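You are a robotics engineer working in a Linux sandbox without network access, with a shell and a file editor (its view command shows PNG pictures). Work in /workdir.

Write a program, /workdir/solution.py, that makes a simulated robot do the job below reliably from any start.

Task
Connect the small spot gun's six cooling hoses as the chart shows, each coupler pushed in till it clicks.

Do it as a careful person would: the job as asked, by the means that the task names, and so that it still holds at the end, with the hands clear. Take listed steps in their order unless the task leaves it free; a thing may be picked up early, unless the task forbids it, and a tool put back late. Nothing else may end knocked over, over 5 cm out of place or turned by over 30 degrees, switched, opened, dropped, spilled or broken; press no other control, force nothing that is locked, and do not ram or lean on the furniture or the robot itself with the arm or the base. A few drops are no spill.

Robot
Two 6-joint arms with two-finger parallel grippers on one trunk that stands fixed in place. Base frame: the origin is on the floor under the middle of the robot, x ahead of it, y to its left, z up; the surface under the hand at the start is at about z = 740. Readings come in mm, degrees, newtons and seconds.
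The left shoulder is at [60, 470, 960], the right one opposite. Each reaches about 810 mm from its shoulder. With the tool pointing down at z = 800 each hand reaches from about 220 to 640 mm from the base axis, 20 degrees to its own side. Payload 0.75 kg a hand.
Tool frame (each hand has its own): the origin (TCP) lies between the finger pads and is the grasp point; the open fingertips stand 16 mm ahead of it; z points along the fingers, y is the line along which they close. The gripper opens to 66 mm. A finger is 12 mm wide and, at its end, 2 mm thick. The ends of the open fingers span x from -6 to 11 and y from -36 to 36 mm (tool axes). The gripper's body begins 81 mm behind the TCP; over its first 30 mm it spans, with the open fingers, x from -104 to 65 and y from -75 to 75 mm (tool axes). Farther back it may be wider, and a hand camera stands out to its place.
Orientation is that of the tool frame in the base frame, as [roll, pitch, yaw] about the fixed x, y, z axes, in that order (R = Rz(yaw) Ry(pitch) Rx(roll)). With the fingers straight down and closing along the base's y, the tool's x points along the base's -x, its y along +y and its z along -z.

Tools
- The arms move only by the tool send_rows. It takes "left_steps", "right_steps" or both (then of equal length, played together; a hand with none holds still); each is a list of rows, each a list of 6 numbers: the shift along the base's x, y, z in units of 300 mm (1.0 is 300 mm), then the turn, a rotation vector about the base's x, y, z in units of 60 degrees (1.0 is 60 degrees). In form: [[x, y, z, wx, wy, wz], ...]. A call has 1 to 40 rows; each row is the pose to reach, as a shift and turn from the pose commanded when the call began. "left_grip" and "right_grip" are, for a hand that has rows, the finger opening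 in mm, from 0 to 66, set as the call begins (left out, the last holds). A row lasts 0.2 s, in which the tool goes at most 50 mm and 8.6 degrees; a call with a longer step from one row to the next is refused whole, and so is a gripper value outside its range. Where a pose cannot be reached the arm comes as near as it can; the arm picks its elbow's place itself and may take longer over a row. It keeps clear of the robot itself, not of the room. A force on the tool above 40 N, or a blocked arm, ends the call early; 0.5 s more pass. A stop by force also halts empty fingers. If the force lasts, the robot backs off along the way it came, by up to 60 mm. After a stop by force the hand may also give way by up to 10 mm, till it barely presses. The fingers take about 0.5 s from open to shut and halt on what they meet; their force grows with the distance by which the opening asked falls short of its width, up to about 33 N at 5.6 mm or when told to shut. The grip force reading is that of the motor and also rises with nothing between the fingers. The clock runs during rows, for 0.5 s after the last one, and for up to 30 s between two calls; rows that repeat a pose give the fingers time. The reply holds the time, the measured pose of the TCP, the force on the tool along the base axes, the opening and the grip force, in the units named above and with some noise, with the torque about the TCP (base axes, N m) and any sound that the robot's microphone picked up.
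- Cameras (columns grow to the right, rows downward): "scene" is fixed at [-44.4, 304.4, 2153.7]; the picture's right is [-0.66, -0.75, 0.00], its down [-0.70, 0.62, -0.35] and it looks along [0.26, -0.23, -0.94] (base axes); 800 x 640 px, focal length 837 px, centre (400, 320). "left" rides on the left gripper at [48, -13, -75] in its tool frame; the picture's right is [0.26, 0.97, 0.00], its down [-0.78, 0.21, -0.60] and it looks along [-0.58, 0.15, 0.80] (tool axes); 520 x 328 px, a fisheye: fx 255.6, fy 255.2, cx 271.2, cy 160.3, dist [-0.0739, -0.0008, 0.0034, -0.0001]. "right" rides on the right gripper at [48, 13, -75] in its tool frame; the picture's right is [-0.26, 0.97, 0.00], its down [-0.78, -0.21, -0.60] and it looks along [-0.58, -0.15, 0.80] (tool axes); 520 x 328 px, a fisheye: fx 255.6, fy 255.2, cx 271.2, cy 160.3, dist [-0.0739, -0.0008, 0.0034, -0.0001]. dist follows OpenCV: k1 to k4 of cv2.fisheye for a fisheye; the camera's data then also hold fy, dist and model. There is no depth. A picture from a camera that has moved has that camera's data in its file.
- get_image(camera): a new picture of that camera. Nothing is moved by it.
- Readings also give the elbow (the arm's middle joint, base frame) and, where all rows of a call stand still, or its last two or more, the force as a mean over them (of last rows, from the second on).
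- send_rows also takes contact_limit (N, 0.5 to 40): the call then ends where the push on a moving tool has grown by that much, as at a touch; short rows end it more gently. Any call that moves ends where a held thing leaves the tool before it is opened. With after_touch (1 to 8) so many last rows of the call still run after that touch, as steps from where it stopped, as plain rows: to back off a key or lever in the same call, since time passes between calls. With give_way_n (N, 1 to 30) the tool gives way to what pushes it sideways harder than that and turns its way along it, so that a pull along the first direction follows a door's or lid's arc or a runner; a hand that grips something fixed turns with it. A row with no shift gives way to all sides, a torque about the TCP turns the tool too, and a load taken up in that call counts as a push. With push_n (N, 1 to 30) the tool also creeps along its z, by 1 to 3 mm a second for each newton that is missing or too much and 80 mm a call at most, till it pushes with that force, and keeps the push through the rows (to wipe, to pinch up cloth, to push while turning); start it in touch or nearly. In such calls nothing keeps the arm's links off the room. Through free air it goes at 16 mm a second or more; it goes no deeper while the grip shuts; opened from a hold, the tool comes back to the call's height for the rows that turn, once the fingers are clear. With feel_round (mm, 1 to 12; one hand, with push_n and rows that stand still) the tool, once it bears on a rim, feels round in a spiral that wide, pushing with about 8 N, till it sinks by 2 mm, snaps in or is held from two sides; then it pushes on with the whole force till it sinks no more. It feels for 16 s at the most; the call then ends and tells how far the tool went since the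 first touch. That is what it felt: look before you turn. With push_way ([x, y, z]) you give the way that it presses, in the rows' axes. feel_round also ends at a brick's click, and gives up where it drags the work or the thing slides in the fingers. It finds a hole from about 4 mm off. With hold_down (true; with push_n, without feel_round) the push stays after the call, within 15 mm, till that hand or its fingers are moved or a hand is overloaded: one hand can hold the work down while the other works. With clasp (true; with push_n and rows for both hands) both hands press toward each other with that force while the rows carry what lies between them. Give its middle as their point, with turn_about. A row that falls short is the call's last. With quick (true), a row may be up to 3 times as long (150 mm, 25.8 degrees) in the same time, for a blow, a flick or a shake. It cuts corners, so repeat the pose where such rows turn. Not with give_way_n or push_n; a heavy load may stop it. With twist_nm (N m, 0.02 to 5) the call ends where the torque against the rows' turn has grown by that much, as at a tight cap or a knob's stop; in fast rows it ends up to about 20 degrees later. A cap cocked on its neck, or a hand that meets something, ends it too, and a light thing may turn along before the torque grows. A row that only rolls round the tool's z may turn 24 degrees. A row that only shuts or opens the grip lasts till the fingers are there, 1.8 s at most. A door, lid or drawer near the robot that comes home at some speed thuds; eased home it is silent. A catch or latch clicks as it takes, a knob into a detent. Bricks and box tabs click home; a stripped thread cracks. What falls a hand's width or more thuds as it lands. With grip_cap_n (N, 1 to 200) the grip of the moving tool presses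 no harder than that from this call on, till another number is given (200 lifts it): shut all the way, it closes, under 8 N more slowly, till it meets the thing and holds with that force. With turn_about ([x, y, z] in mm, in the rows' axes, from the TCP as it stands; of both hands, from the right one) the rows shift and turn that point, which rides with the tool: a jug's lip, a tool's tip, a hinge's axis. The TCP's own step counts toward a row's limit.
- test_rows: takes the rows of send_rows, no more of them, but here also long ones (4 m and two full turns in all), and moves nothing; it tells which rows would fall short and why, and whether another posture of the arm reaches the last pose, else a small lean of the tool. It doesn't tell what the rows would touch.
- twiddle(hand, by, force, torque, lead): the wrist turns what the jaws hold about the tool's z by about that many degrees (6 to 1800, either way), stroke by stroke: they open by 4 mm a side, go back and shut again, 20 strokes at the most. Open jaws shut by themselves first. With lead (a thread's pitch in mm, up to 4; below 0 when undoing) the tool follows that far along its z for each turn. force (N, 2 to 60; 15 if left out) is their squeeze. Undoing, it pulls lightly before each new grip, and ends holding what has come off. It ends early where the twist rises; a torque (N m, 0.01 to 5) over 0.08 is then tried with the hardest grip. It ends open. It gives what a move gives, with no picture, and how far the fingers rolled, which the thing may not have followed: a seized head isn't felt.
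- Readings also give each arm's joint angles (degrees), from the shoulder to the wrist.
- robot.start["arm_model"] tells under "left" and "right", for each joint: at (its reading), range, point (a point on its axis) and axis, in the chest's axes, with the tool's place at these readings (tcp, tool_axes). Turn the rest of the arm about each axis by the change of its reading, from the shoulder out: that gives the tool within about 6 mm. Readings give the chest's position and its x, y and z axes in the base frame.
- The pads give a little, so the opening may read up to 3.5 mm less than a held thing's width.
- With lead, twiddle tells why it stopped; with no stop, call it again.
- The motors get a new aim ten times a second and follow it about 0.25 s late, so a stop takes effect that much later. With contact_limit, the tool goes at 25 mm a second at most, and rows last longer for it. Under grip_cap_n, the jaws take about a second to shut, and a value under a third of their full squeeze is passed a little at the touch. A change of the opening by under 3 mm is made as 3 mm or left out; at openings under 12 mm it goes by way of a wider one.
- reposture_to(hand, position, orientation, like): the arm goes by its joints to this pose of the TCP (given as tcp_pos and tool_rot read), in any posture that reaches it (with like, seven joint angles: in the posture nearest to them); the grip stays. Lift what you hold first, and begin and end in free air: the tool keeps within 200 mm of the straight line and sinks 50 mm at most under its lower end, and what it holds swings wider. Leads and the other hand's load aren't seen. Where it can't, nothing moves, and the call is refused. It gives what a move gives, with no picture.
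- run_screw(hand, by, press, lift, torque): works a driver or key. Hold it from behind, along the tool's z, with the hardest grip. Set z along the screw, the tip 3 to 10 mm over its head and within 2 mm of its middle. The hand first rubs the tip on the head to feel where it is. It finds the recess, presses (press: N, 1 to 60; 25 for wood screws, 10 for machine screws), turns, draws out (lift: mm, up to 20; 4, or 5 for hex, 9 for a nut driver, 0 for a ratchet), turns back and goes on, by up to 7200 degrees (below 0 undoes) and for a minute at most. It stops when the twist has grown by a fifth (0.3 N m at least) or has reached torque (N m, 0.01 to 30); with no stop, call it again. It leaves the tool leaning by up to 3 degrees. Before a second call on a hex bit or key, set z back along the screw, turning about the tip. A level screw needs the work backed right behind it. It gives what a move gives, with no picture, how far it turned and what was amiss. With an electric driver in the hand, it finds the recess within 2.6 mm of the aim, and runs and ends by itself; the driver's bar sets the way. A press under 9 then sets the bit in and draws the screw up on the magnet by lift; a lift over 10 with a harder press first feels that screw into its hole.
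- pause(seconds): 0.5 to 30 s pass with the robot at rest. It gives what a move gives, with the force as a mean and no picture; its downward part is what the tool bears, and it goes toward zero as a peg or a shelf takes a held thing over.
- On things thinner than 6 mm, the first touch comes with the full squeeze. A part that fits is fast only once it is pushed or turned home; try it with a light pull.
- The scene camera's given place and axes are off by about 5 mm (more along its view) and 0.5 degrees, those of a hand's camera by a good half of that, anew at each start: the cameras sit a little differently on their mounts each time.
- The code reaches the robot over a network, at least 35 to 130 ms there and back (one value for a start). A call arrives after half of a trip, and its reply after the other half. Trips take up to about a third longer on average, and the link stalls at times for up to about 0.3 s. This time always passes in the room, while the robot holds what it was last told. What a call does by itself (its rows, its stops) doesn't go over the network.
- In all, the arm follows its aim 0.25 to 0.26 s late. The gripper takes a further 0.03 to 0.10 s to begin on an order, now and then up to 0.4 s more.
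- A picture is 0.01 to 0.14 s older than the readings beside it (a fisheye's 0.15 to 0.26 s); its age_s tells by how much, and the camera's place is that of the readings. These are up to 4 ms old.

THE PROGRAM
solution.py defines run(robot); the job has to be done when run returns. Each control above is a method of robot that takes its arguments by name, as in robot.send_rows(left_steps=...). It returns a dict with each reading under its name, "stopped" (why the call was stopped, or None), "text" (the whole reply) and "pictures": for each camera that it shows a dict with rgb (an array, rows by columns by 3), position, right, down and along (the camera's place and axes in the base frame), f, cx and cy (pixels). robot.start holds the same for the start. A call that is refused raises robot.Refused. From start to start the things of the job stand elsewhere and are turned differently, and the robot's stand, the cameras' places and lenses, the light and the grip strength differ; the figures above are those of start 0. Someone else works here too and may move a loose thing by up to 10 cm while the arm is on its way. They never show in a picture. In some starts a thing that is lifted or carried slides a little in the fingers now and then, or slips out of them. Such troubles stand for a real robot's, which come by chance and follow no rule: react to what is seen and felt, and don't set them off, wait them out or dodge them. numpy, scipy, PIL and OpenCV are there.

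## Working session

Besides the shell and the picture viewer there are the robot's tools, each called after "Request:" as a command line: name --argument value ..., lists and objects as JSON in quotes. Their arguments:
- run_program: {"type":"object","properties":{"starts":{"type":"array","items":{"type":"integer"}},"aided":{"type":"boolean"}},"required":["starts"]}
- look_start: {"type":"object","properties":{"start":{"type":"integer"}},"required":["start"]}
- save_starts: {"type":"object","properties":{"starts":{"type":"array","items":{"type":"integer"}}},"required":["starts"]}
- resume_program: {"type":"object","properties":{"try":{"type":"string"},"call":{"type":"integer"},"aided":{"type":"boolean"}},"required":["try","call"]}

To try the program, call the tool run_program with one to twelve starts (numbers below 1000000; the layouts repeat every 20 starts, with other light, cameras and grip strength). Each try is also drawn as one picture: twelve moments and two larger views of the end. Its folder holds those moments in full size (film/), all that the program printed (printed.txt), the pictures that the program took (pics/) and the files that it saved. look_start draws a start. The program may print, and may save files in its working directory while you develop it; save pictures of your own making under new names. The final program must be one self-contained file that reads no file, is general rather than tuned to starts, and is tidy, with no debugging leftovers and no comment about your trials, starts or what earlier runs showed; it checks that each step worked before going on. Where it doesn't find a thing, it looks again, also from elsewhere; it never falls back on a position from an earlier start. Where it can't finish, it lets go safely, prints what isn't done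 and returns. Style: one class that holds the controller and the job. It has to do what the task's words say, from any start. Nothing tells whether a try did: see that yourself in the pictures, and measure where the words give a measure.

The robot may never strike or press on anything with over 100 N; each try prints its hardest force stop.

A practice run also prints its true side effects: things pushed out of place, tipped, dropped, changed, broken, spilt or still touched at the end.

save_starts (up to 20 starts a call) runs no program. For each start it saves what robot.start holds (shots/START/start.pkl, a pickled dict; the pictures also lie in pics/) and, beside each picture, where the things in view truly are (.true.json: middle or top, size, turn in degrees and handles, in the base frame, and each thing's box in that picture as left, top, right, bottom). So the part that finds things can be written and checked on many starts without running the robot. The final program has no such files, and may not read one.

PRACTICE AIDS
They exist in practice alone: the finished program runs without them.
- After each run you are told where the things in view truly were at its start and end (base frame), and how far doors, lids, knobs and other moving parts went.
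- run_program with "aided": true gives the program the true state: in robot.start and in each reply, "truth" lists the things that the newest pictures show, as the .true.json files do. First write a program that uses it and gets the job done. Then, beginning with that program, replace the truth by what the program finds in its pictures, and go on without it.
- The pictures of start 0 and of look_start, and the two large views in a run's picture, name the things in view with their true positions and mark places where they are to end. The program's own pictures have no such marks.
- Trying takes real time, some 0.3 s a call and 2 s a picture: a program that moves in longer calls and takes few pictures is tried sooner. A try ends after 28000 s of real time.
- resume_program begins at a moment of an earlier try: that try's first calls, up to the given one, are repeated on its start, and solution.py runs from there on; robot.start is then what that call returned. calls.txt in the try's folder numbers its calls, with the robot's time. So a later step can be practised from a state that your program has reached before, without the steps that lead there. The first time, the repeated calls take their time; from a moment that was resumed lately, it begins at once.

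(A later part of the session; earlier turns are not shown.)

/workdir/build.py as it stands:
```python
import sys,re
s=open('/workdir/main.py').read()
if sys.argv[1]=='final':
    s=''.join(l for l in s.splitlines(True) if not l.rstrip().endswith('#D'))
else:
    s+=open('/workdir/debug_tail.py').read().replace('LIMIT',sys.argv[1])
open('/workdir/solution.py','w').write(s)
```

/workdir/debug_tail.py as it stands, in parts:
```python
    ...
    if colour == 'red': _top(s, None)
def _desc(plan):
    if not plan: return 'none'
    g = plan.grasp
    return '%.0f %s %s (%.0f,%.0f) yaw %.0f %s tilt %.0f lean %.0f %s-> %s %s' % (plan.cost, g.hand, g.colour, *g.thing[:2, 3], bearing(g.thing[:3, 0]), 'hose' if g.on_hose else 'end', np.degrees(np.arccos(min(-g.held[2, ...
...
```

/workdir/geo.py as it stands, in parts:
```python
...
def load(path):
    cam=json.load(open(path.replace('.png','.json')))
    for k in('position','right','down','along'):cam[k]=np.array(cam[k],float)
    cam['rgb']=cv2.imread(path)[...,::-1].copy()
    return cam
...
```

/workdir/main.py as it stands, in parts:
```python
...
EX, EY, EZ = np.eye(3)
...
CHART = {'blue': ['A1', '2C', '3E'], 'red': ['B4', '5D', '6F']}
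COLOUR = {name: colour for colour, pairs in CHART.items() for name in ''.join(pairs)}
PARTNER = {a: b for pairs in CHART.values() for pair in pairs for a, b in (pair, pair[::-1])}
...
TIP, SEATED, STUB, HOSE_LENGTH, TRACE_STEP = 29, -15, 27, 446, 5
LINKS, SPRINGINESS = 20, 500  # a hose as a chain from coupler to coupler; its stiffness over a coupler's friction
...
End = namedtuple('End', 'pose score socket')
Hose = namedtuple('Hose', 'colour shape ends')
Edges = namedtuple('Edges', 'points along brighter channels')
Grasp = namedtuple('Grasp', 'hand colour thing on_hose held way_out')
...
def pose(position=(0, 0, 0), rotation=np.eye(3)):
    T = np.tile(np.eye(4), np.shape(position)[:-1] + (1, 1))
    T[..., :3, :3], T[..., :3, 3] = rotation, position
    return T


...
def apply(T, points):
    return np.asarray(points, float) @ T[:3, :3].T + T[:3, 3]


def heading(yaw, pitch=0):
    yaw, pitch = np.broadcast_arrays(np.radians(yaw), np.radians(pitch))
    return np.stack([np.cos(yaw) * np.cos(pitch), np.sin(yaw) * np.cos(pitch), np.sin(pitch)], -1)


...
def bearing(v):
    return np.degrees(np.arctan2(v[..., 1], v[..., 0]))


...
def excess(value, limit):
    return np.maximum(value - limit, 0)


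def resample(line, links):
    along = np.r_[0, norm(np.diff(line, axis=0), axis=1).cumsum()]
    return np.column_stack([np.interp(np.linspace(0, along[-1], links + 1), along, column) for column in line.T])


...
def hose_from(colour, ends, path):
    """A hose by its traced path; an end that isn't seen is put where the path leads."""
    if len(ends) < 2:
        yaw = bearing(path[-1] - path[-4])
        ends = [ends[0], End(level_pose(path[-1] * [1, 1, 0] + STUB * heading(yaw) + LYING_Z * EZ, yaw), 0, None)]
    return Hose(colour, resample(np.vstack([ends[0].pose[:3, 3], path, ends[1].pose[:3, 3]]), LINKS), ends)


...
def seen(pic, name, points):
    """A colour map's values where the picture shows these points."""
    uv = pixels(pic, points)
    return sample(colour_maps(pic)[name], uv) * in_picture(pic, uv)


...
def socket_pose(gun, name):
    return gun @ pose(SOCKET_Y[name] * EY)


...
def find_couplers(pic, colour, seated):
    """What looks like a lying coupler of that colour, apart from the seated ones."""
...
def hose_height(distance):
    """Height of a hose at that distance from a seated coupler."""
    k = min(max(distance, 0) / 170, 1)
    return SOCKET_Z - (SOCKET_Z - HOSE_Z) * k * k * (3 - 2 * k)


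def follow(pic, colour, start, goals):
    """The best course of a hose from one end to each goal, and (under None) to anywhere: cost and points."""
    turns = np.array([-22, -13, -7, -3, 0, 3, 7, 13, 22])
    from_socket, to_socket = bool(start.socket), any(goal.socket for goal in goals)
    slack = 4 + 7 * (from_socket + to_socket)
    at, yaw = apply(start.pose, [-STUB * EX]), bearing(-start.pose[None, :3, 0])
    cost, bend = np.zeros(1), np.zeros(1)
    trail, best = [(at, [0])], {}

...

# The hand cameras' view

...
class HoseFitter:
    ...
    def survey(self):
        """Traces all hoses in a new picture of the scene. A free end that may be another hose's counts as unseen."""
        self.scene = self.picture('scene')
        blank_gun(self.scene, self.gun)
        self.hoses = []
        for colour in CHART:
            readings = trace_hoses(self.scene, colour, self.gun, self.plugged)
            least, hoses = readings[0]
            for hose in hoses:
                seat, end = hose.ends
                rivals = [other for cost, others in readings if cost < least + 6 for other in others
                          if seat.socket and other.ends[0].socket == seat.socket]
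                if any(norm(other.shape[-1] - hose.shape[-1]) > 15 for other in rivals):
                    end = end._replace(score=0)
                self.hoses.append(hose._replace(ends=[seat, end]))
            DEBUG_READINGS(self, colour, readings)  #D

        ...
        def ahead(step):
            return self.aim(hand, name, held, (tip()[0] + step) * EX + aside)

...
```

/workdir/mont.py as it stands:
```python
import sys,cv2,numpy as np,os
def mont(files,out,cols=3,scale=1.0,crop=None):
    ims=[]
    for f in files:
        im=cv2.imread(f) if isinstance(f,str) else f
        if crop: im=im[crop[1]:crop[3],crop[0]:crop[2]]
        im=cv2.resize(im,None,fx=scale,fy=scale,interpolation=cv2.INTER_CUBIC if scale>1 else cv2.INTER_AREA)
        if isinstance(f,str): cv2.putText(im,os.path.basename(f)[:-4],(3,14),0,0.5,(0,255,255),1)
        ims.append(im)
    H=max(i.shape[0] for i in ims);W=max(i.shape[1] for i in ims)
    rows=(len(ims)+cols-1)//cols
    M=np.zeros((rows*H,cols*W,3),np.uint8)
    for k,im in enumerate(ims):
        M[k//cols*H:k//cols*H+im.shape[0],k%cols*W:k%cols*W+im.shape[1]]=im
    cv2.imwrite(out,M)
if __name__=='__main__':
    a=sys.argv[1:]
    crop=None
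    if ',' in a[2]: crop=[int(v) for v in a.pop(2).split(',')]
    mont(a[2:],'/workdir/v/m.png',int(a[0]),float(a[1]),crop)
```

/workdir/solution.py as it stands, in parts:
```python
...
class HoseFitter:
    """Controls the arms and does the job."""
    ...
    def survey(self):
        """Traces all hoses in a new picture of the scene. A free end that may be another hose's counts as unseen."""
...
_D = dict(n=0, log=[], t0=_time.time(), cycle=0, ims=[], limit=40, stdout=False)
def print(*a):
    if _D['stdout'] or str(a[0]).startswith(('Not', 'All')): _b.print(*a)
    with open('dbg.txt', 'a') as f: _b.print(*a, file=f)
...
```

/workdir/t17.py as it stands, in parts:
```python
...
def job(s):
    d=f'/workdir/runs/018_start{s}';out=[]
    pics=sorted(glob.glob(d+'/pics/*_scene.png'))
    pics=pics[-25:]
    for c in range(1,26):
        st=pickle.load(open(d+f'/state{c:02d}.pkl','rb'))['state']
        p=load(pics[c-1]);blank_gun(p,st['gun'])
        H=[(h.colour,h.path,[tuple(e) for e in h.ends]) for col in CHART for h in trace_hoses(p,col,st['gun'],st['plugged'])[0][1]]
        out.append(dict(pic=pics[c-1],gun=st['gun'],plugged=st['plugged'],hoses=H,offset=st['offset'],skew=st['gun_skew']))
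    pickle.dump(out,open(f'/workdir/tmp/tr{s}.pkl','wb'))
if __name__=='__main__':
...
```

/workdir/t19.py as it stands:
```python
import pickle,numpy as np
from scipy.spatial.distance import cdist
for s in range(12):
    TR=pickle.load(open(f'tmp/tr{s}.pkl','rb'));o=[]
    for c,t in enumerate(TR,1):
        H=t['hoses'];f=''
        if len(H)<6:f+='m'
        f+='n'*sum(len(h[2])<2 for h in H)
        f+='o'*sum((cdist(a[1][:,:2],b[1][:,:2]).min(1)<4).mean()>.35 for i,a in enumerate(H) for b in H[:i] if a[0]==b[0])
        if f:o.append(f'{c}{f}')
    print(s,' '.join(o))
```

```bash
        spin = -winding(hose.shape, hose.ends[0].socket, plan.socket); P = socket_pose(s.gun, plan.socket)
        w = [(g.thing, 0), (g.way_out[-1], 0), (P @ pose(-53 * EX), spin), (P @ pose(-15 * EX), spin)]
    else: w = [(g.thing, 0), (g.way_out[-1], 0), (plan.goal, wrap(bearing(plan.goal[:3, 0]) - yaw))]
    return dragged(hose, [k], np.array([[[*T[:2, 3], a]] for T, a in w]), not plan.socket)[0]
def _top(s, plan):
    S = .8; x1 = s.gun[0, 3] + 70; y1 = s.gun[1, 3] + 420; p = s.scene; c = p['position']
    xs = x1 - np.arange(int(420 * S)) / S; ys = y1 - np.arange(int(1000 * S)) / S
    o = sample(p['rgb'], pixels(p, lattice(xs, ys, [LYING_Z]))).reshape(len(xs), len(ys), 3)[..., ::-1].copy()
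    def uv(P):
        P = np.atleast_2d(P); P = c + (P - c) * ((LYING_Z - c[2]) / (P[:, 2] - c[2]))[:, None]
        return np.column_stack([(y1 - P[:, 1]) * S, (x1 - P[:, 0]) * S])
    for k, h in enumerate(s.hoses):
        col = [(0, 255, 255), (0, 255, 0), (255, 255, 255)][k % 3]
        cv2.polylines(o, [(uv(h.shape) * 16).astype(np.int32)], False, col, 1, cv2.LINE_AA, 4)
        for e in h.ends: cv2.circle(o, tuple(uv(e.pose[:3, 3])[0].astype(int).tolist()), 10 if e.score else 15, col if e.score else (0, 0, 0), 1, cv2.LINE_AA)
    lab = '%d' % (_D['cycle'] + 1)
    if plan:
        a = uv(plan.grasp.thing[:3, 3])[0].astype(int).tolist()
        b = uv((socket_pose(s.gun, plan.socket) if plan.socket else plan.goal)[:3, 3])[0].astype(int).tolist()
        cv2.arrowedLine(o, a, b, (255, 0, 255), 1, cv2.LINE_AA, tipLength=.05); lab += ' %s %s' % (plan.grasp.hand, plan.socket)
        for q in uv(_foresee(s, plan)): cv2.circle(o, tuple(q.astype(int).tolist()), 2, (255, 0, 255), -1)
    cv2.putText(o, lab, (3, 330), 0, .6, (0, 255, 255), 2)
    cv2.imwrite('top%02d.jpg' % (_D['cycle'] + 1), o)
    state = {k: v for k, v in s.__dict__.items() if k not in ('robot', 'reading', 'scene', 'hoses', 'picture')}
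    _pickle.dump(dict(log=_D['log']), open('log.pkl', 'wb'))
    _pickle.dump(dict(state=state, t=s.reading['t'], hoses=[(h.colour, h.shape, [tuple(e) for e in h.ends]) for h in s.hoses], pic={k: v for k, v in p.items() if isinstance(k, str) and k not in ('maps', 'rgb', 'dbg')}, png=cv2.imencode('.png', p['rgb'])[1]), open('state%02d.pkl' % (_D['cycle'] + 1), 'wb'))
def DEBUG_PLAN(s, plan):
    _top(s, plan); _D['cycle'] += 1
    print('== %d t=%.0f real=%.0f' % (_D['cycle'], s.reading['t'], _time.time() - _D['t0']), _desc(plan))
    if _D['cycle'] > _D['limit']: raise _Done
class _Done(Exception): pass
def run(robot):
    try: HoseFitter(robot).run()
    except _Done: _b.print('cycle limit')
E
cat > t9.py <<'E'
import os,time,pickle,sys
os.makedirs('/workdir/tmp',exist_ok=True);os.chdir('/workdir/tmp');sys.path.insert(0,'/workdir')
from solution import *
import solution as S
from geo import load
S._D['stdout']=len(sys.argv)>1
class R: pass
for s in map(int,sys.argv[1:]) if len(sys.argv)>1 else range(20):
    r=R();r.start=pickle.load(open(f'/workdir/shots/{s}/start.pkl','rb'))
    f=HoseFitter(r);f.gun_skew={h:pose() for h in HANDS};f.offset={h:np.array([-6.,0,0]) for h in HANDS}
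    if s==0:
        T=f.tool('left');print(abs(tool_at(f.shoulder['left'],joints_at(f.shoulder['left'],T))-T).max(),joints_at(f.shoulder['left'],T))
    f.picture=lambda c:load(f'/workdir/shots/{s}/pics/000_scene.png')
    t=time.time();f.locate_gun();f.survey();t1=time.time();p=f.best_plan();DEBUG_PLAN(f,p);S._b.print(s,round(t1-t,1),round(time.time()-t1,1),S._desc(p))
E
python3 build.py 40; python3 t9.py 0 2
```

```text
5.684341886080802e-14 [-49.5  76.1  69.8   0.1  96.9 -49.5]
gun [470.5  88.  802. ] 0.25 0.49155304
  blue [-56, -45, -44, -44] [[((254, 276), 0.86), ((258, -223), 0.82)], [((208, 178), 0.84), ((208, -322), 0.82)], [((307, 212), 0.82), ((316, -286), 0.82)]]
  red [18, 60, 72, 79] [[((334, -182), 0.88), ((354, 312), 0.0)], [((342, -360), 0.88), ((449, 123), 0.0)], [((406, 376), 0.94), ((375, -113), 0.0)]]
    option 59 [ 375. -113.] 111 right red (375,-113) yaw -107 end tilt 12 lean 0 -> 4 16
    option 59 [406. 376.] 11 left red (406,376) yaw 88 end tilt 28 lean -10 -> 5 -24
== 1 t=0 real=3 71 left red (406,376) yaw 88 end tilt 28 lean -10 -> 5 -24
0 2.9 0.3 71 left red (406,376) yaw 88 end tilt 28 lean -10 -> 5 -24
gun [497.5  38.5 802. ] 0.25 0.48655987
  blue [-34, -22, -22, -22] [[((288, -353), 0.81), ((260, 144), 0.81)], [((287, 154), 0.82), ((340, -339), 0.8)], [((347, 326), 0.89), ((290, -168), 0.8)]]
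  red [53, 56, 64, 68] [[((348, -137), 0.91), ((458, 348), 0.95)], [((478, 124), 0.85), ((488, -373), 0.0)], [((462, 154), 0.65), ((484, -339), 0.0)]]
    option 14 [ 488. -373.] none
    option 14 [478. 124.] none
    option 23 [ 484. -339.] 145 right red (484,-339) yaw -89 end tilt 12 lean 20 -> F 0
    option 23 [462. 154.] 21 left red (462,154) yaw 78 end tilt 28 lean -20 -> B 0
== 2 t=0 real=8 44 left red (462,154) yaw 78 end tilt 28 lean -20 -> B 0
2 3.9 0.6 44 left red (462,154) yaw 78 end tilt 28 lean -20 -> B 0
```

```bash
cd /workdir; python3 t19.py; cat > tt.py <<'E'
import os,time,pickle,sys
os.chdir('/workdir/tmp');sys.path.insert(0,'/workdir')
from solution import *
import solution as S
from geo import load
from mont import mont
S._D['stdout']=True
class R: start=pickle.load(open('/workdir/shots/0/start.pkl','rb'))
def fitter(s,c):
    t=pickle.load(open(f'/workdir/tmp/tr{s}.pkl','rb'))[c-1]
    f=HoseFitter(R);f.gun=t['gun'];f.plugged=list(t['plugged']);f.clicked=list(t['plugged']);f.offset=t['offset'];f.gun_skew=t['skew'];f.picture=lambda c:load(t['pic'])
    return f
if __name__=='__main__':
    ims=[]
    for a in sys.argv[1:]:
        s,c=map(int,a.split('/'));f=fitter(s,c);S._D['cycle']=c-1;t=time.time();print(a);f.survey();print(round(time.time()-t,1))
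        im=cv2.imread('top%02d.jpg'%c);cv2.putText(im,a,(700,330),0,.6,(0,255,255),2);ims.append(im)
    mont(ims,'/workdir/v/m.png',2,1)
E
python3 tt.py 1/4 2/3 7/1 8/1 8/14 9/6 3/15 9/1
```

```text
0 
1 2o 3nn 4nn 5nn 6n 7nn 8n 9n 12n 13n 14n 15n 16n 17n 18n 19n 20n 21n 22n 23n 24n 25n
2 3n 6n 7n 8n 9n 10n 11n 12n 13n 14n 15n 16n 17n 18n 23n
3 7o 8o 15n 19n
4 7n 8n 9n 10n 11n 12n 13n 14n 15n 16n 17n 18n 19n 20n 21n 22n 23n 24n 25n
5 3n 7n 25no
6 3n 5o 6o 21n
7 1nno 2nnno 3nno 4nno 5nno 6nno 7nno 8nno 9nno 10nno 11nno 12nno 13nno 14nno 15nno 16nno 17nnno 18nno 19nno 20nno 21nno 22nno 23nno 24nno 25nno
8 1no 2no 6n 7n 9n 14nno
9 1n 6nno 7nno 8nno 9nnnoo 10nnnoo 11nnnoo 12nnnoo 13nnnoo 14nnnoo 15nnnoo 16nnnoo 17nnnoo 18nnnoo 19nnnoo 20nno 21nno 22nn 23mn 24mn 25m
10 4n 7n 8n 9n 10n 11n 12mn
11 11n 12nn 13nn 14nn 15nn 16nn 17nn 18nn 20n 21n 22n 23n 24n 25n
1/4
  blue [-29, -18, -18, -17] [[((238, 233), 0.83), ((221, -266), 0.77)], [((302, 306), 0.83), ((290, -194), 0.78)], [((296, -328), 0.78), ((327, 167), 0.0)]]
  red [-33, -31, -25, -23] [['B', '4'], ['D', ((348, 216), 0.74)], [((524, 394), 0.85), ((435, -94), 0.0)]]
3.7
2/3
  blue [-27, -18, -15, -15] [[((260, 144), 0.88), ((288, -354), 0.8)], [((347, 326), 0.88), ((290, -168), 0.81)], [((340, -339), 0.83), ((289, 153), 0.0)]]
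  red [-56, -46, -43, -43] [['B', ((348, -214), 0.9)], [((444, -342), 0.86), ((461, 154), 0.74)], [((486, -374), 0.82), ((478, 124), 0.83)]]
4.8
7/1
  blue [-67, -54, -54, -53] [[((250, -356), 0.88), ((246, 145), 0.86)], [((298, -400), 0.9), ((314, 98), 0.87)], [((277, 358), 0.84), ((272, -141), 0.86)]]
  red [-21, -18, -16, -10] [[((462, -236), 0.91), ((476, 264), 0.83)], [((328, -142), 0.95), ((358, 345), 0.0)], [((356, 346), 0.92), ((332, -141), 0.0)]]
4.2
8/1
  blue [-62, -50, -49, -48] [[((320, 415), 0.9), ((338, -81), 0.89)], [((288, -252), 0.84), ((286, 243), 0.89)], [((457, -244), 0.86), ((499, 250), 0.86)]]
  red [-38, -30, -24, -23] [[((398, 470), 0.95), ((495, -16), 0.89)], [((468, 410), 0.93), ((526, -80), 0.88)], [((430, -96), 0.94), ((399, 387), 0.0)]]
3.0
8/14
  blue [-78, -64, -63, -63] [['A', ((328, -16), 0.89)], ['E', '3'], [((288, -253), 0.85), ((286, 243), 0.89)]]
  red [187, 216, 225, 232] [['F', '6'], [((529, -98), 0.9), ((463, 392), 0.0)], [((464, 392), 0.7), ((533, -97), 0.0)]]
2.5
9/6
  blue [-11, -10, 1, 2] [[((234, 310), 0.86), ((268, -188), 0.84)], [((283, -385), 0.88), ((216, 107), 0.0)], [((216, 108), 0.84), ((282, -385), 0.0)]]
  red [-64, -49, -49, -48] [['B', '4'], [((326, -176), 0.94), ((272, 319), 0.91)], [((467, -136), 0.85), ((416, 358), 0.9)]]
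3.0
3/15
  blue [-61, -4, 6, 225] [['C', '2'], ['A', '1'], [((226, -324), 0.91), ((232, 173), 0.0)]]
  red [-64, -54, -51, -49] [['D', '5'], [((444, -88), 0.95), ((462, 384), 0.85)], ['B', ((318, 24), 0.75)]]
3.3
9/1
  blue [-57, -46, -44, -44] [[((283, -385), 0.88), ((216, 108), 0.85)], [((234, 310), 0.85), ((268, -188), 0.83)], [((391, -403), 0.88), ((466, 80), 0.78)]]
  red [-57, -41, -41, -41] [[((326, -175), 0.94), ((272, 319), 0.92)], [((364, 102), 0.92), ((456, -386), 0.92)], [((416, 354), 0.89), ((467, -139), 0.0)]]
3.1
```

View /workdir/v/m.png

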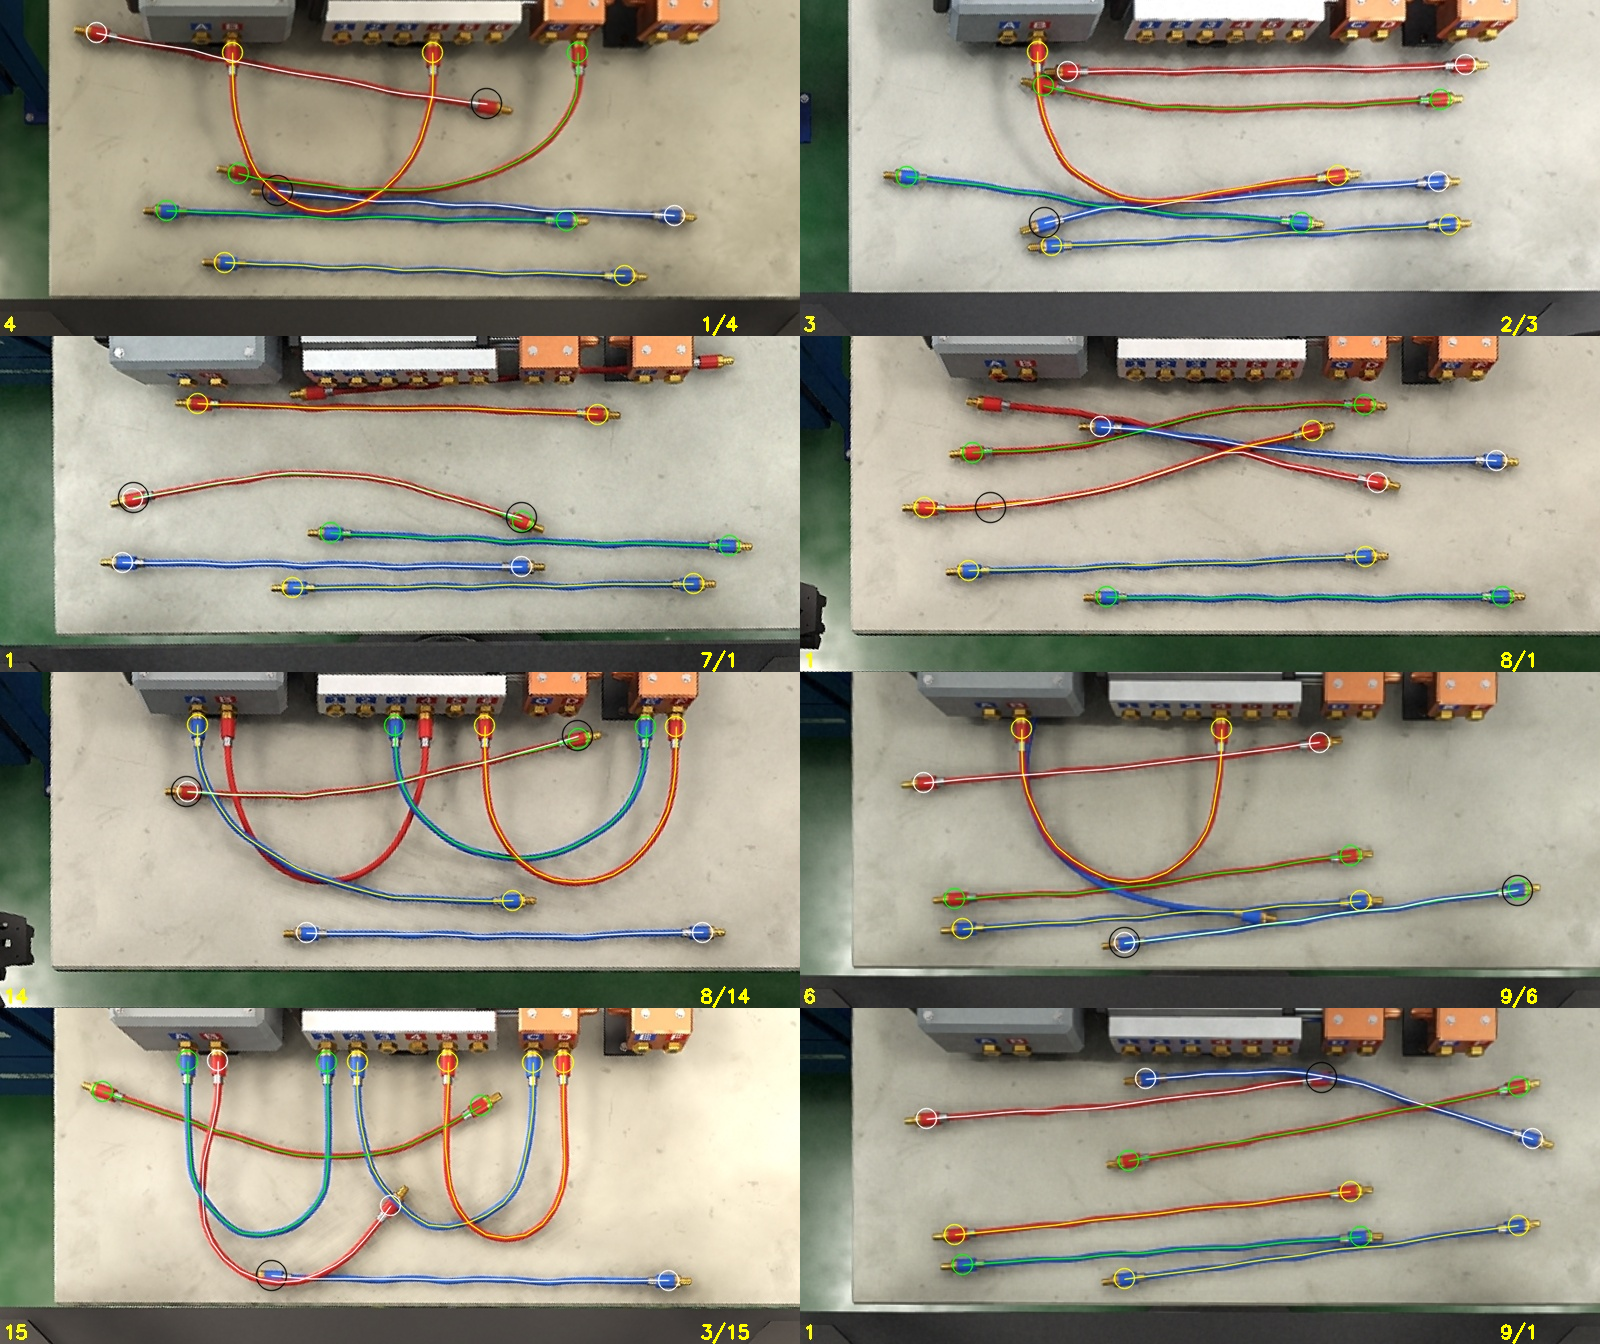

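```bash
cd /workdir; python3 - <<'E'
s=open('main.py').read()
def between(a,b,new):
    global s
    i=s.index(a);j=s.index(b,i);s=s[:i]+new+s[j:]
between('def follow(',"# The hand cameras' view",'''def follow(pic, colour, end):
    """The likeliest courses of a hose from one of its ends, step by step."""
    turns = np.array([-22, -13, -7, -3, 0, 3, 7, 13, 22])
    at, yaw = apply(end.pose, [-STUB * EX]), bearing(-end.pose[None, :3, 0])
    cost, bend = np.zeros(1), np.zeros(1)
    steps = [Step(at, yaw, cost, [0])]
    for length in range(TRACE_STEP, HOSE_LENGTH, TRACE_STEP):
        z = hose_height(length if end.socket else np.inf)
        parent, change = np.repeat(np.arange(len(at)), len(turns)), np.tile(turns, len(at))
        yaw = yaw[parent] + change
        at = at[parent] + heading(yaw) * np.sqrt(TRACE_STEP ** 2 - (z - at[0, 2]) ** 2)
        at[:, 2] = z
        cut = seen(pic, colour, at + np.array([-7, -2.2, 2.2, 7])[:, None, None] * heading(yaw + 90))
        ridge = (cut[1] + cut[2]) / 4 + np.maximum(cut[1] - cut[0], cut[2] - cut[3]) / 2
        misfit = 1 - np.maximum(ridge, .5 * seen(pic, 'over ' + colour, at))
        cost = cost[parent] + 2 * misfit ** 2 + (change / 16) ** 2 + ((change - bend[parent]) / 12) ** 2
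        order = np.argsort(cost)
        cells = np.column_stack([at[order, :2] / 1.5, yaw[order] / 4]).astype(int) @ [1, 10 ** 4, 10 ** 8]
        alive = order[np.sort(np.unique(cells, return_index=True)[1])[:900 if length < .6 * HOSE_LENGTH else 200]]
        at, yaw, cost, bend = at[alive], yaw[alive], cost[alive], .6 * bend[parent[alive]] + .4 * change[alive]
        steps.append(Step(at, yaw, cost, parent[alive]))
    return steps


def course(steps, i):
    """The points that lead to the last step's i-th place."""
    points = []
    for step in steps[::-1]:
        points.append(step.at[i])
        i = step.parents[i]
    return np.array(points[::-1])


def join(ahead, back, slack):
    """Cost and points of the best hose of about the right length in which the courses from two ends meet."""
    def marks(step, facing, cost):
        return np.column_stack([step.at[:, :2] / 2.5, facing * 6 * heading(step.yaw)[:, :2], np.sqrt(cost)])

    half = HOSE_LENGTH // TRACE_STEP // 2
    offers = [(k, marks(back[k], -1, back[k].cost + (((half + k) * TRACE_STEP - HOSE_LENGTH) / slack) ** 2))
              for k in range(half - 3 * slack // TRACE_STEP, half + 3 * slack // TRACE_STEP + 2)]
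    origins = [(k, j) for k, offer in offers for j in range(len(offer))]
    gaps, nearest = KDTree(np.vstack([offer for _, offer in offers])).query(marks(ahead[half], 1, 0 * ahead[half].cost))
    costs = ahead[half].cost + gaps ** 2
    k, j = origins[nearest[costs.argmin()]]
    return costs.min(), np.vstack([course(ahead[:half + 1], costs.argmin()), course(back[:k + 1], j)[-2::-1]])


def trace_hoses(pic, colour, gun, plugged, known):
    """The likeliest ways to read the picture as the hoses of that colour, best first: cost and hoses.

    A hose is the likelier for lying where one of the known hoses lay.
    """
    ends = [End(socket_pose(gun, name) @ pose(SEATED * EX), 1, name) for name in plugged if COLOUR[name] == colour]
    seats = [end.socket for end in ends]
    ends += find_couplers(pic, colour, ends)
    courses = [follow(pic, colour, end) for end in ends]
    options = []
    for i, j in itertools.combinations_with_replacement(range(len(ends)), 2):
        a, b = ends[i].socket, ends[j].socket
        if (b == PARTNER[a]) if a and PARTNER[a] in seats else (i == j or not b):
            if i == j:
                cost, path = courses[i][-1].cost[0] + 6, course(courses[i], 0)
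            else:
                cost, path = join(courses[i], courses[j], 5 + 6 * (bool(a) + bool(b)))
            joined = sorted({i, j})
            hose = hose_from(colour, [ends[k] for k in joined], path)
            moved = min((norm(hose.shape - old.shape[::way], axis=1).max() for old in known for way in (1, -1)), default=99)
            options.append((cost - sum(30 * (ends[k].score - .4) for k in joined) - 5 * (moved < 18), joined, hose))
    options = sorted(options, key=lambda option: option[0])[:40]
    lines = [resample(hose.shape, 2 * LINKS)[:, :2] for *_, hose in options]
    trees = [KDTree(resample(line, 200)) for line in lines]
    shared = np.array([[(tree.query(line)[0] < 4).sum() for line in lines] for tree in trees])
    readings = []
    for count in range(len(CHART[colour]) + 1):
        for chosen in itertools.combinations(range(len(options)), count):
            used = [j for k in chosen for j in options[k][1]]
            if len(set(used)) == len(used):
                overlap = sum(.7 * shared[pair] + 3 * excess(shared[pair], 24) for pair in itertools.combinations(chosen, 2))
                missing = 90 * (len(CHART[colour]) - count) + 100 * len(set(range(len(seats))) - set(used))
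                readings.append((sum(options[k][0] for k in chosen) + overlap + missing, chosen))
    DEBUG_TRACE(ends, options)  #D
    return [(total, [options[k][2] for k in chosen]) for total, chosen in sorted(readings)[:30]]


''')
s=s.replace("Edges = namedtuple","Step = namedtuple('Step', 'at yaw cost parents')\nEdges = namedtuple",1)
s=s.replace('''        self.hoses = []
        for colour in CHART:
            readings = trace_hoses(self.scene, colour, self.gun, self.plugged)''','''        known, self.hoses = self.hoses, []
        for colour in CHART:
            readings = trace_hoses(self.scene, colour, self.gun, self.plugged, known)''')
open('main.py','w').write(s)
d=open('debug_tail.py').read()
d=d.replace("def _desc(",'''def DEBUG_TRACE(ends, options):
    if _D.get('trace'):
        print('   ends', [(k, e.socket or (*e.pose[:2, 3].round().astype(int).tolist(), round(bearing(e.pose[:3, 0])), round(float(e.score), 2))) for k, e in enumerate(ends)])
        print('   opts', [(round(c), *j) for c, j, _ in options[:12]])
def _desc(''')
open('debug_tail.py','w').write(d)
E
sed -i "s/^S._D\['stdout'\]=True/S._D['stdout']=True;S._D['trace']=__name__=='__main__'/" tt.py; python3 build.py 40; python3 tt.py 1/4 2/3 7/1 8/1 8/14 9/6 3/15 9/1
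```

```text
1/4
   ends [(0, (238, 233, 87, 0.83)), (1, (302, 306, 88, 0.83)), (2, (290, -194, -92, 0.78)), (3, (221, -266, -92, 0.77)), (4, (296, -328, -94, 0.78)), (5, (299, -226, 122, 0.46))]
   opts [(-17, 0, 3), (-13, 1, 2), (-1, 0), (1, 3), (4, 1), (6, 2), (7, 4), (144, 5), (347, 0, 2), (390, 3, 4), (637, 2, 3), (676, 0, 1)]
  blue [-23, -6, -6, -4] [[((238, 233), 0.83), ((221, -266), 0.77)], [((302, 306), 0.83), ((290, -194), 0.78)], [((296, -328), 0.78), ((327, 167), 0.0)]]
   ends [(0, 'B'), (1, '4'), (2, 'D'), (3, (432, -98, -100, 0.85)), (4, (524, 394, 78, 0.85)), (5, (348, 216, 74, 0.74)), (6, (330, 173, 102, 0.43)), (7, (348, 200, -167, 0.45))]
   opts [(-27, 0, 1), (-17, 2, 5), (-4, 2), (-1, 2, 6), (-1, 3, 4), (6, 5), (8, 3), (17, 6), (18, 4), (40, 7), (166, 4, 7), (228, 5, 6)]
  red [-43, -30, -27, -25] [['B', '4'], ['D', ((348, 216), 0.74)], [((432, -98), 0.85), ((524, 394), 0.85)]]
5.6
2/3
   ends [(0, (288, 155, 106, 0.88)), (1, (260, 144, 93, 0.88)), (2, (340, -339, -87, 0.83)), (3, (288, -354, -87, 0.8)), (4, (347, 326, 84, 0.88)), (5, (290, -168, -96, 0.81)), (6, (338, -246, 56, 0.45)), (7, (335, -219, -47, 0.45)), (8, (279, -202, 62, 0.44))]
   opts [(-18, 1, 3), (-17, 4, 5), (-8, 0, 2), (0, 1), (1, 4), (2, 3), (2, 0, 3), (3, 5), (5, 0), (10, 2), (15, 1, 2), (29, 0, 1)]
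  blue [-39, -22, -21, -20] [[((260, 144), 0.88), ((288, -354), 0.8)], [((347, 326), 0.88), ((290, -168), 0.81)], [((288, 155), 0.88), ((340, -339), 0.83)]]
   ends [(0, 'B'), (1, (444, -342, -88, 0.86)), (2, (348, -214, -84, 0.9)), (3, (486, -374, -88, 0.82)), (4, (478, 124, 92, 0.83)), (5, (461, 154, 78, 0.74)), (6, (466, 144, -24, 0.59))]
   opts [(-27, 0, 2), (-15, 1, 5), (-12, 3, 4), (-6, 0), (-3, 2), (0, 1), (4, 5), (5, 4), (5, 3), (11, 6), (18, 1, 4), (18, 2, 6)]
  red [-54, -38, -37, -37] [['B', ((348, -214), 0.9)], [((444, -342), 0.86), ((461, 154), 0.74)], [((486, -374), 0.82), ((478, 124), 0.83)]]
5.3
7/1
   ends [(0, (250, -356, -90, 0.88)), (1, (298, -400, -92, 0.9)), (2, (246, 145, 88, 0.86)), (3, (277, 358, 88, 0.84)), (4, (272, -141, -90, 0.86)), (5, (314, 98, 87, 0.87)), (6, (304, -144, -22, 0.61)), (7, (304, -156, -24, 0.51)), (8, (308, -169, 42, 0.46))]
   opts [(-23, 1, 5), (-22, 0, 2), (-21, 3, 4), (-4, 0), (-3, 5), (-3, 1), (-3, 4), (-2, 2), (-2, 3), (-1, 0, 5), (14, 6), (16, 7)]
  blue [-66, -48, -48, -47] [[((298, -400), 0.9), ((314, 98), 0.87)], [((250, -356), 0.88), ((246, 145), 0.86)], [((277, 358), 0.84), ((272, -141), 0.86)]]
   ends [(0, (328, -142, -110, 0.95)), (1, (462, -236, -93, 0.91)), (2, (356, 346, 102, 0.92)), (3, (476, 264, 88, 0.83)), (4, (528, -378, -84, 0.7)), (5, (488, 121, 93, 0.7)), (6, (476, 152, -53, 0.43))]
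   opts [(-27, 0, 2), (-18, 1, 3), (-6, 0), (-5, 2), (0, 1), (3, 3), (29, 4, 5), (42, 4), (42, 5), (68, 6), (613, 0, 3), (885, 0, 1)]
  red [-16, -3, -3, 2] [[((328, -142), 0.95), ((356, 346), 0.92)], [((462, -236), 0.91), ((476, 264), 0.83)], [((528, -378), 0.7), ((488, 121), 0.7)]]
4.9
8/1
   ends [(0, (320, 415, 92, 0.9)), (1, (288, -252, -90, 0.84)), (2, (338, -81, -88, 0.89)), (3, (286, 243, 88, 0.89)), (4, (457, -244, -93, 0.86)), (5, (499, 250, 88, 0.86))]
   opts [(-24, 0, 2), (-21, 1, 3), (-17, 4, 5), (-4, 0), (-3, 2), (-2, 1), (-2, 3), (3, 5), (4, 4), (2708, 1, 4), (2795, 1, 5), (2841, 2, 3)]
  blue [-62, -42, -42, -42] [[((320, 415), 0.9), ((338, -81), 0.89)], [((288, -252), 0.84), ((286, 243), 0.89)], [((457, -244), 0.86), ((499, 250), 0.86)]]
   ends [(0, (430, -96, -100, 0.94)), (1, (398, 470, 87, 0.95)), (2, (468, 410, 93, 0.93)), (3, (526, -80, -92, 0.88)), (4, (495, -16, -77, 0.89)), (5, (529, 390, 83, 0.83))]
   opts [(-25, 1, 4), (-16, 2, 3), (-9, 0, 5), (-5, 1), (-4, 0), (-4, 4), (1, 0, 2), (3, 3, 5), (5, 2), (6, 3), (8, 0, 3), (9, 5)]
  red [-48, -28, -27, -27] [[((398, 470), 0.95), ((495, -16), 0.89)], [((468, 410), 0.93), ((526, -80), 0.88)], [((430, -96), 0.94), ((529, 390), 0.83)]]
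3.6
8/14
   ends [(0, 'E'), (1, '3'), (2, 'A'), (3, (328, -16, -88, 0.89)), (4, (288, -253, -90, 0.85)), (5, (286, 243, 88, 0.89))]
   opts [(-27, 2, 3), (-26, 0, 1), (-22, 4, 5), (-8, 2), (-3, 3), (-3, 5), (-2, 4), (6728, 2, 5), (6769, 3, 5), (7524, 3, 4), (7668, 2, 4)]
  blue [-75, -56, -56, -56] [['A', ((328, -16), 0.89)], ['E', '3'], [((288, -253), 0.85), ((286, 243), 0.89)]]
   ends [(0, 'B'), (1, '4'), (2, 'F'), (3, '6'), (4, (529, -98, -77, 0.9)), (5, (464, 392, 87, 0.7))]
   opts [(-29, 2, 3), (-14, 0, 1), (-13, 4, 5), (1, 4), (7, 5)]
  red [-54, -40, -34, 47] [['F', '6'], ['B', '4'], [((529, -98), 0.9), ((464, 392), 0.7)]]
3.1
9/6
   ends [(0, (283, -385, -83, 0.88)), (1, (216, 108, 97, 0.84)), (2, (234, 310, 94, 0.86)), (3, (268, -188, -87, 0.84)), (4, (250, -56, -97, 0.81)), (5, (261, -222, 63, 0.46))]
   opts [(-19, 0, 1), (-18, 2, 3), (-1, 0), (0, 2), (1, 1), (1, 3), (32, 4), (126, 5), (1276, 2, 4), (1932, 3, 4), (3964, 1, 3), (4639, 1, 2)]
  blue [26, 44, 45, 45] [[((283, -385), 0.88), ((216, 108), 0.84)], [((234, 310), 0.86), ((268, -188), 0.84)], [((250, -56), 0.81), ((183, 429), 0.0)]]
   ends [(0, 'B'), (1, '4'), (2, (326, -176, -84, 0.94)), (3, (272, 319, 93, 0.91)), (4, (467, -136, -83, 0.85)), (5, (416, 358, 96, 0.9))]
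   opts [(-27, 0, 1), (-21, 2, 3), (-13, 4, 5), (-3, 2), (-1, 3), (5, 5), (6, 4), (102, 2, 4), (232, 3, 4), (805, 3, 5), (1113, 2, 5)]
  red [-60, -41, -41, -39] [['B', '4'], [((326, -176), 0.94), ((272, 319), 0.91)], [((467, -136), 0.85), ((416, 358), 0.9)]]
3.4
3/15
   ends [(0, 'C'), (1, '2'), (2, 'A'), (3, '1'), (4, (226, -324, -90, 0.91)), (5, (317, 4, 10, 0.42))]
   opts [(-26, 0, 1), (-25, 2, 3), (-1, 4), (55, 5), (733, 4, 5)]
  blue [-53, 4, 38, 249] [['C', '2'], ['A', '1'], [((226, -324), 0.91), ((232, 173), 0.0)]]
   ends [(0, 'D'), (1, '5'), (2, 'B'), (3, (444, -88, -60, 0.95)), (4, (462, 384, 72, 0.85)), (5, (318, 24, -39, 0.75)), (6, (442, -77, -71, 0.49))]
   opts [(-28, 0, 1), (-18, 3, 4), (-16, 2, 5), (-1, 2), (1, 3), (3, 4, 6), (3, 4), (5, 5), (22, 6), (102, 3, 6), (128, 2, 4), (305, 4, 5)]
  red [-61, -46, -43, -41] [['D', '5'], [((444, -88), 0.95), ((462, 384), 0.85)], ['B', ((318, 24), 0.75)]]
4.4
9/1
   ends [(0, (391, -403, -107, 0.88)), (1, (283, -385, -83, 0.88)), (2, (216, 108, 97, 0.85)), (3, (234, 310, 94, 0.85)), (4, (268, -188, -87, 0.83)), (5, (466, 80, 96, 0.78)), (6, (260, -221, 62, 0.45))]
   opts [(-21, 1, 2), (-21, 3, 4), (-13, 0, 5), (-3, 1), (-3, 3), (-2, 2), (-2, 4), (5, 0), (7, 5), (128, 6), (2248, 0, 1), (2841, 0, 2)]
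  blue [-55, -37, -37, -37] [[((283, -385), 0.88), ((216, 108), 0.85)], [((234, 310), 0.85), ((268, -188), 0.83)], [((391, -403), 0.88), ((466, 80), 0.78)]]
   ends [(0, (326, -175, -84, 0.94)), (1, (364, 102, 100, 0.92)), (2, (456, -386, -79, 0.92)), (3, (272, 319, 96, 0.92)), (4, (416, 354, 96, 0.89))]
   opts [(-26, 1, 2), (-26, 0, 3), (-5, 0), (-5, 1), (-4, 3), (-4, 2), (2, 4), (1491, 3, 4), (1526, 0, 4), (5736, 0, 1), (6717, 0, 2), (6728, 1, 3)]
  red [-50, -29, -29, -29] [[((364, 102), 0.92), ((456, -386), 0.92)], [((326, -175), 0.94), ((272, 319), 0.92)], [((416, 354), 0.89), ((467, -139), 0.0)]]
4.1
```

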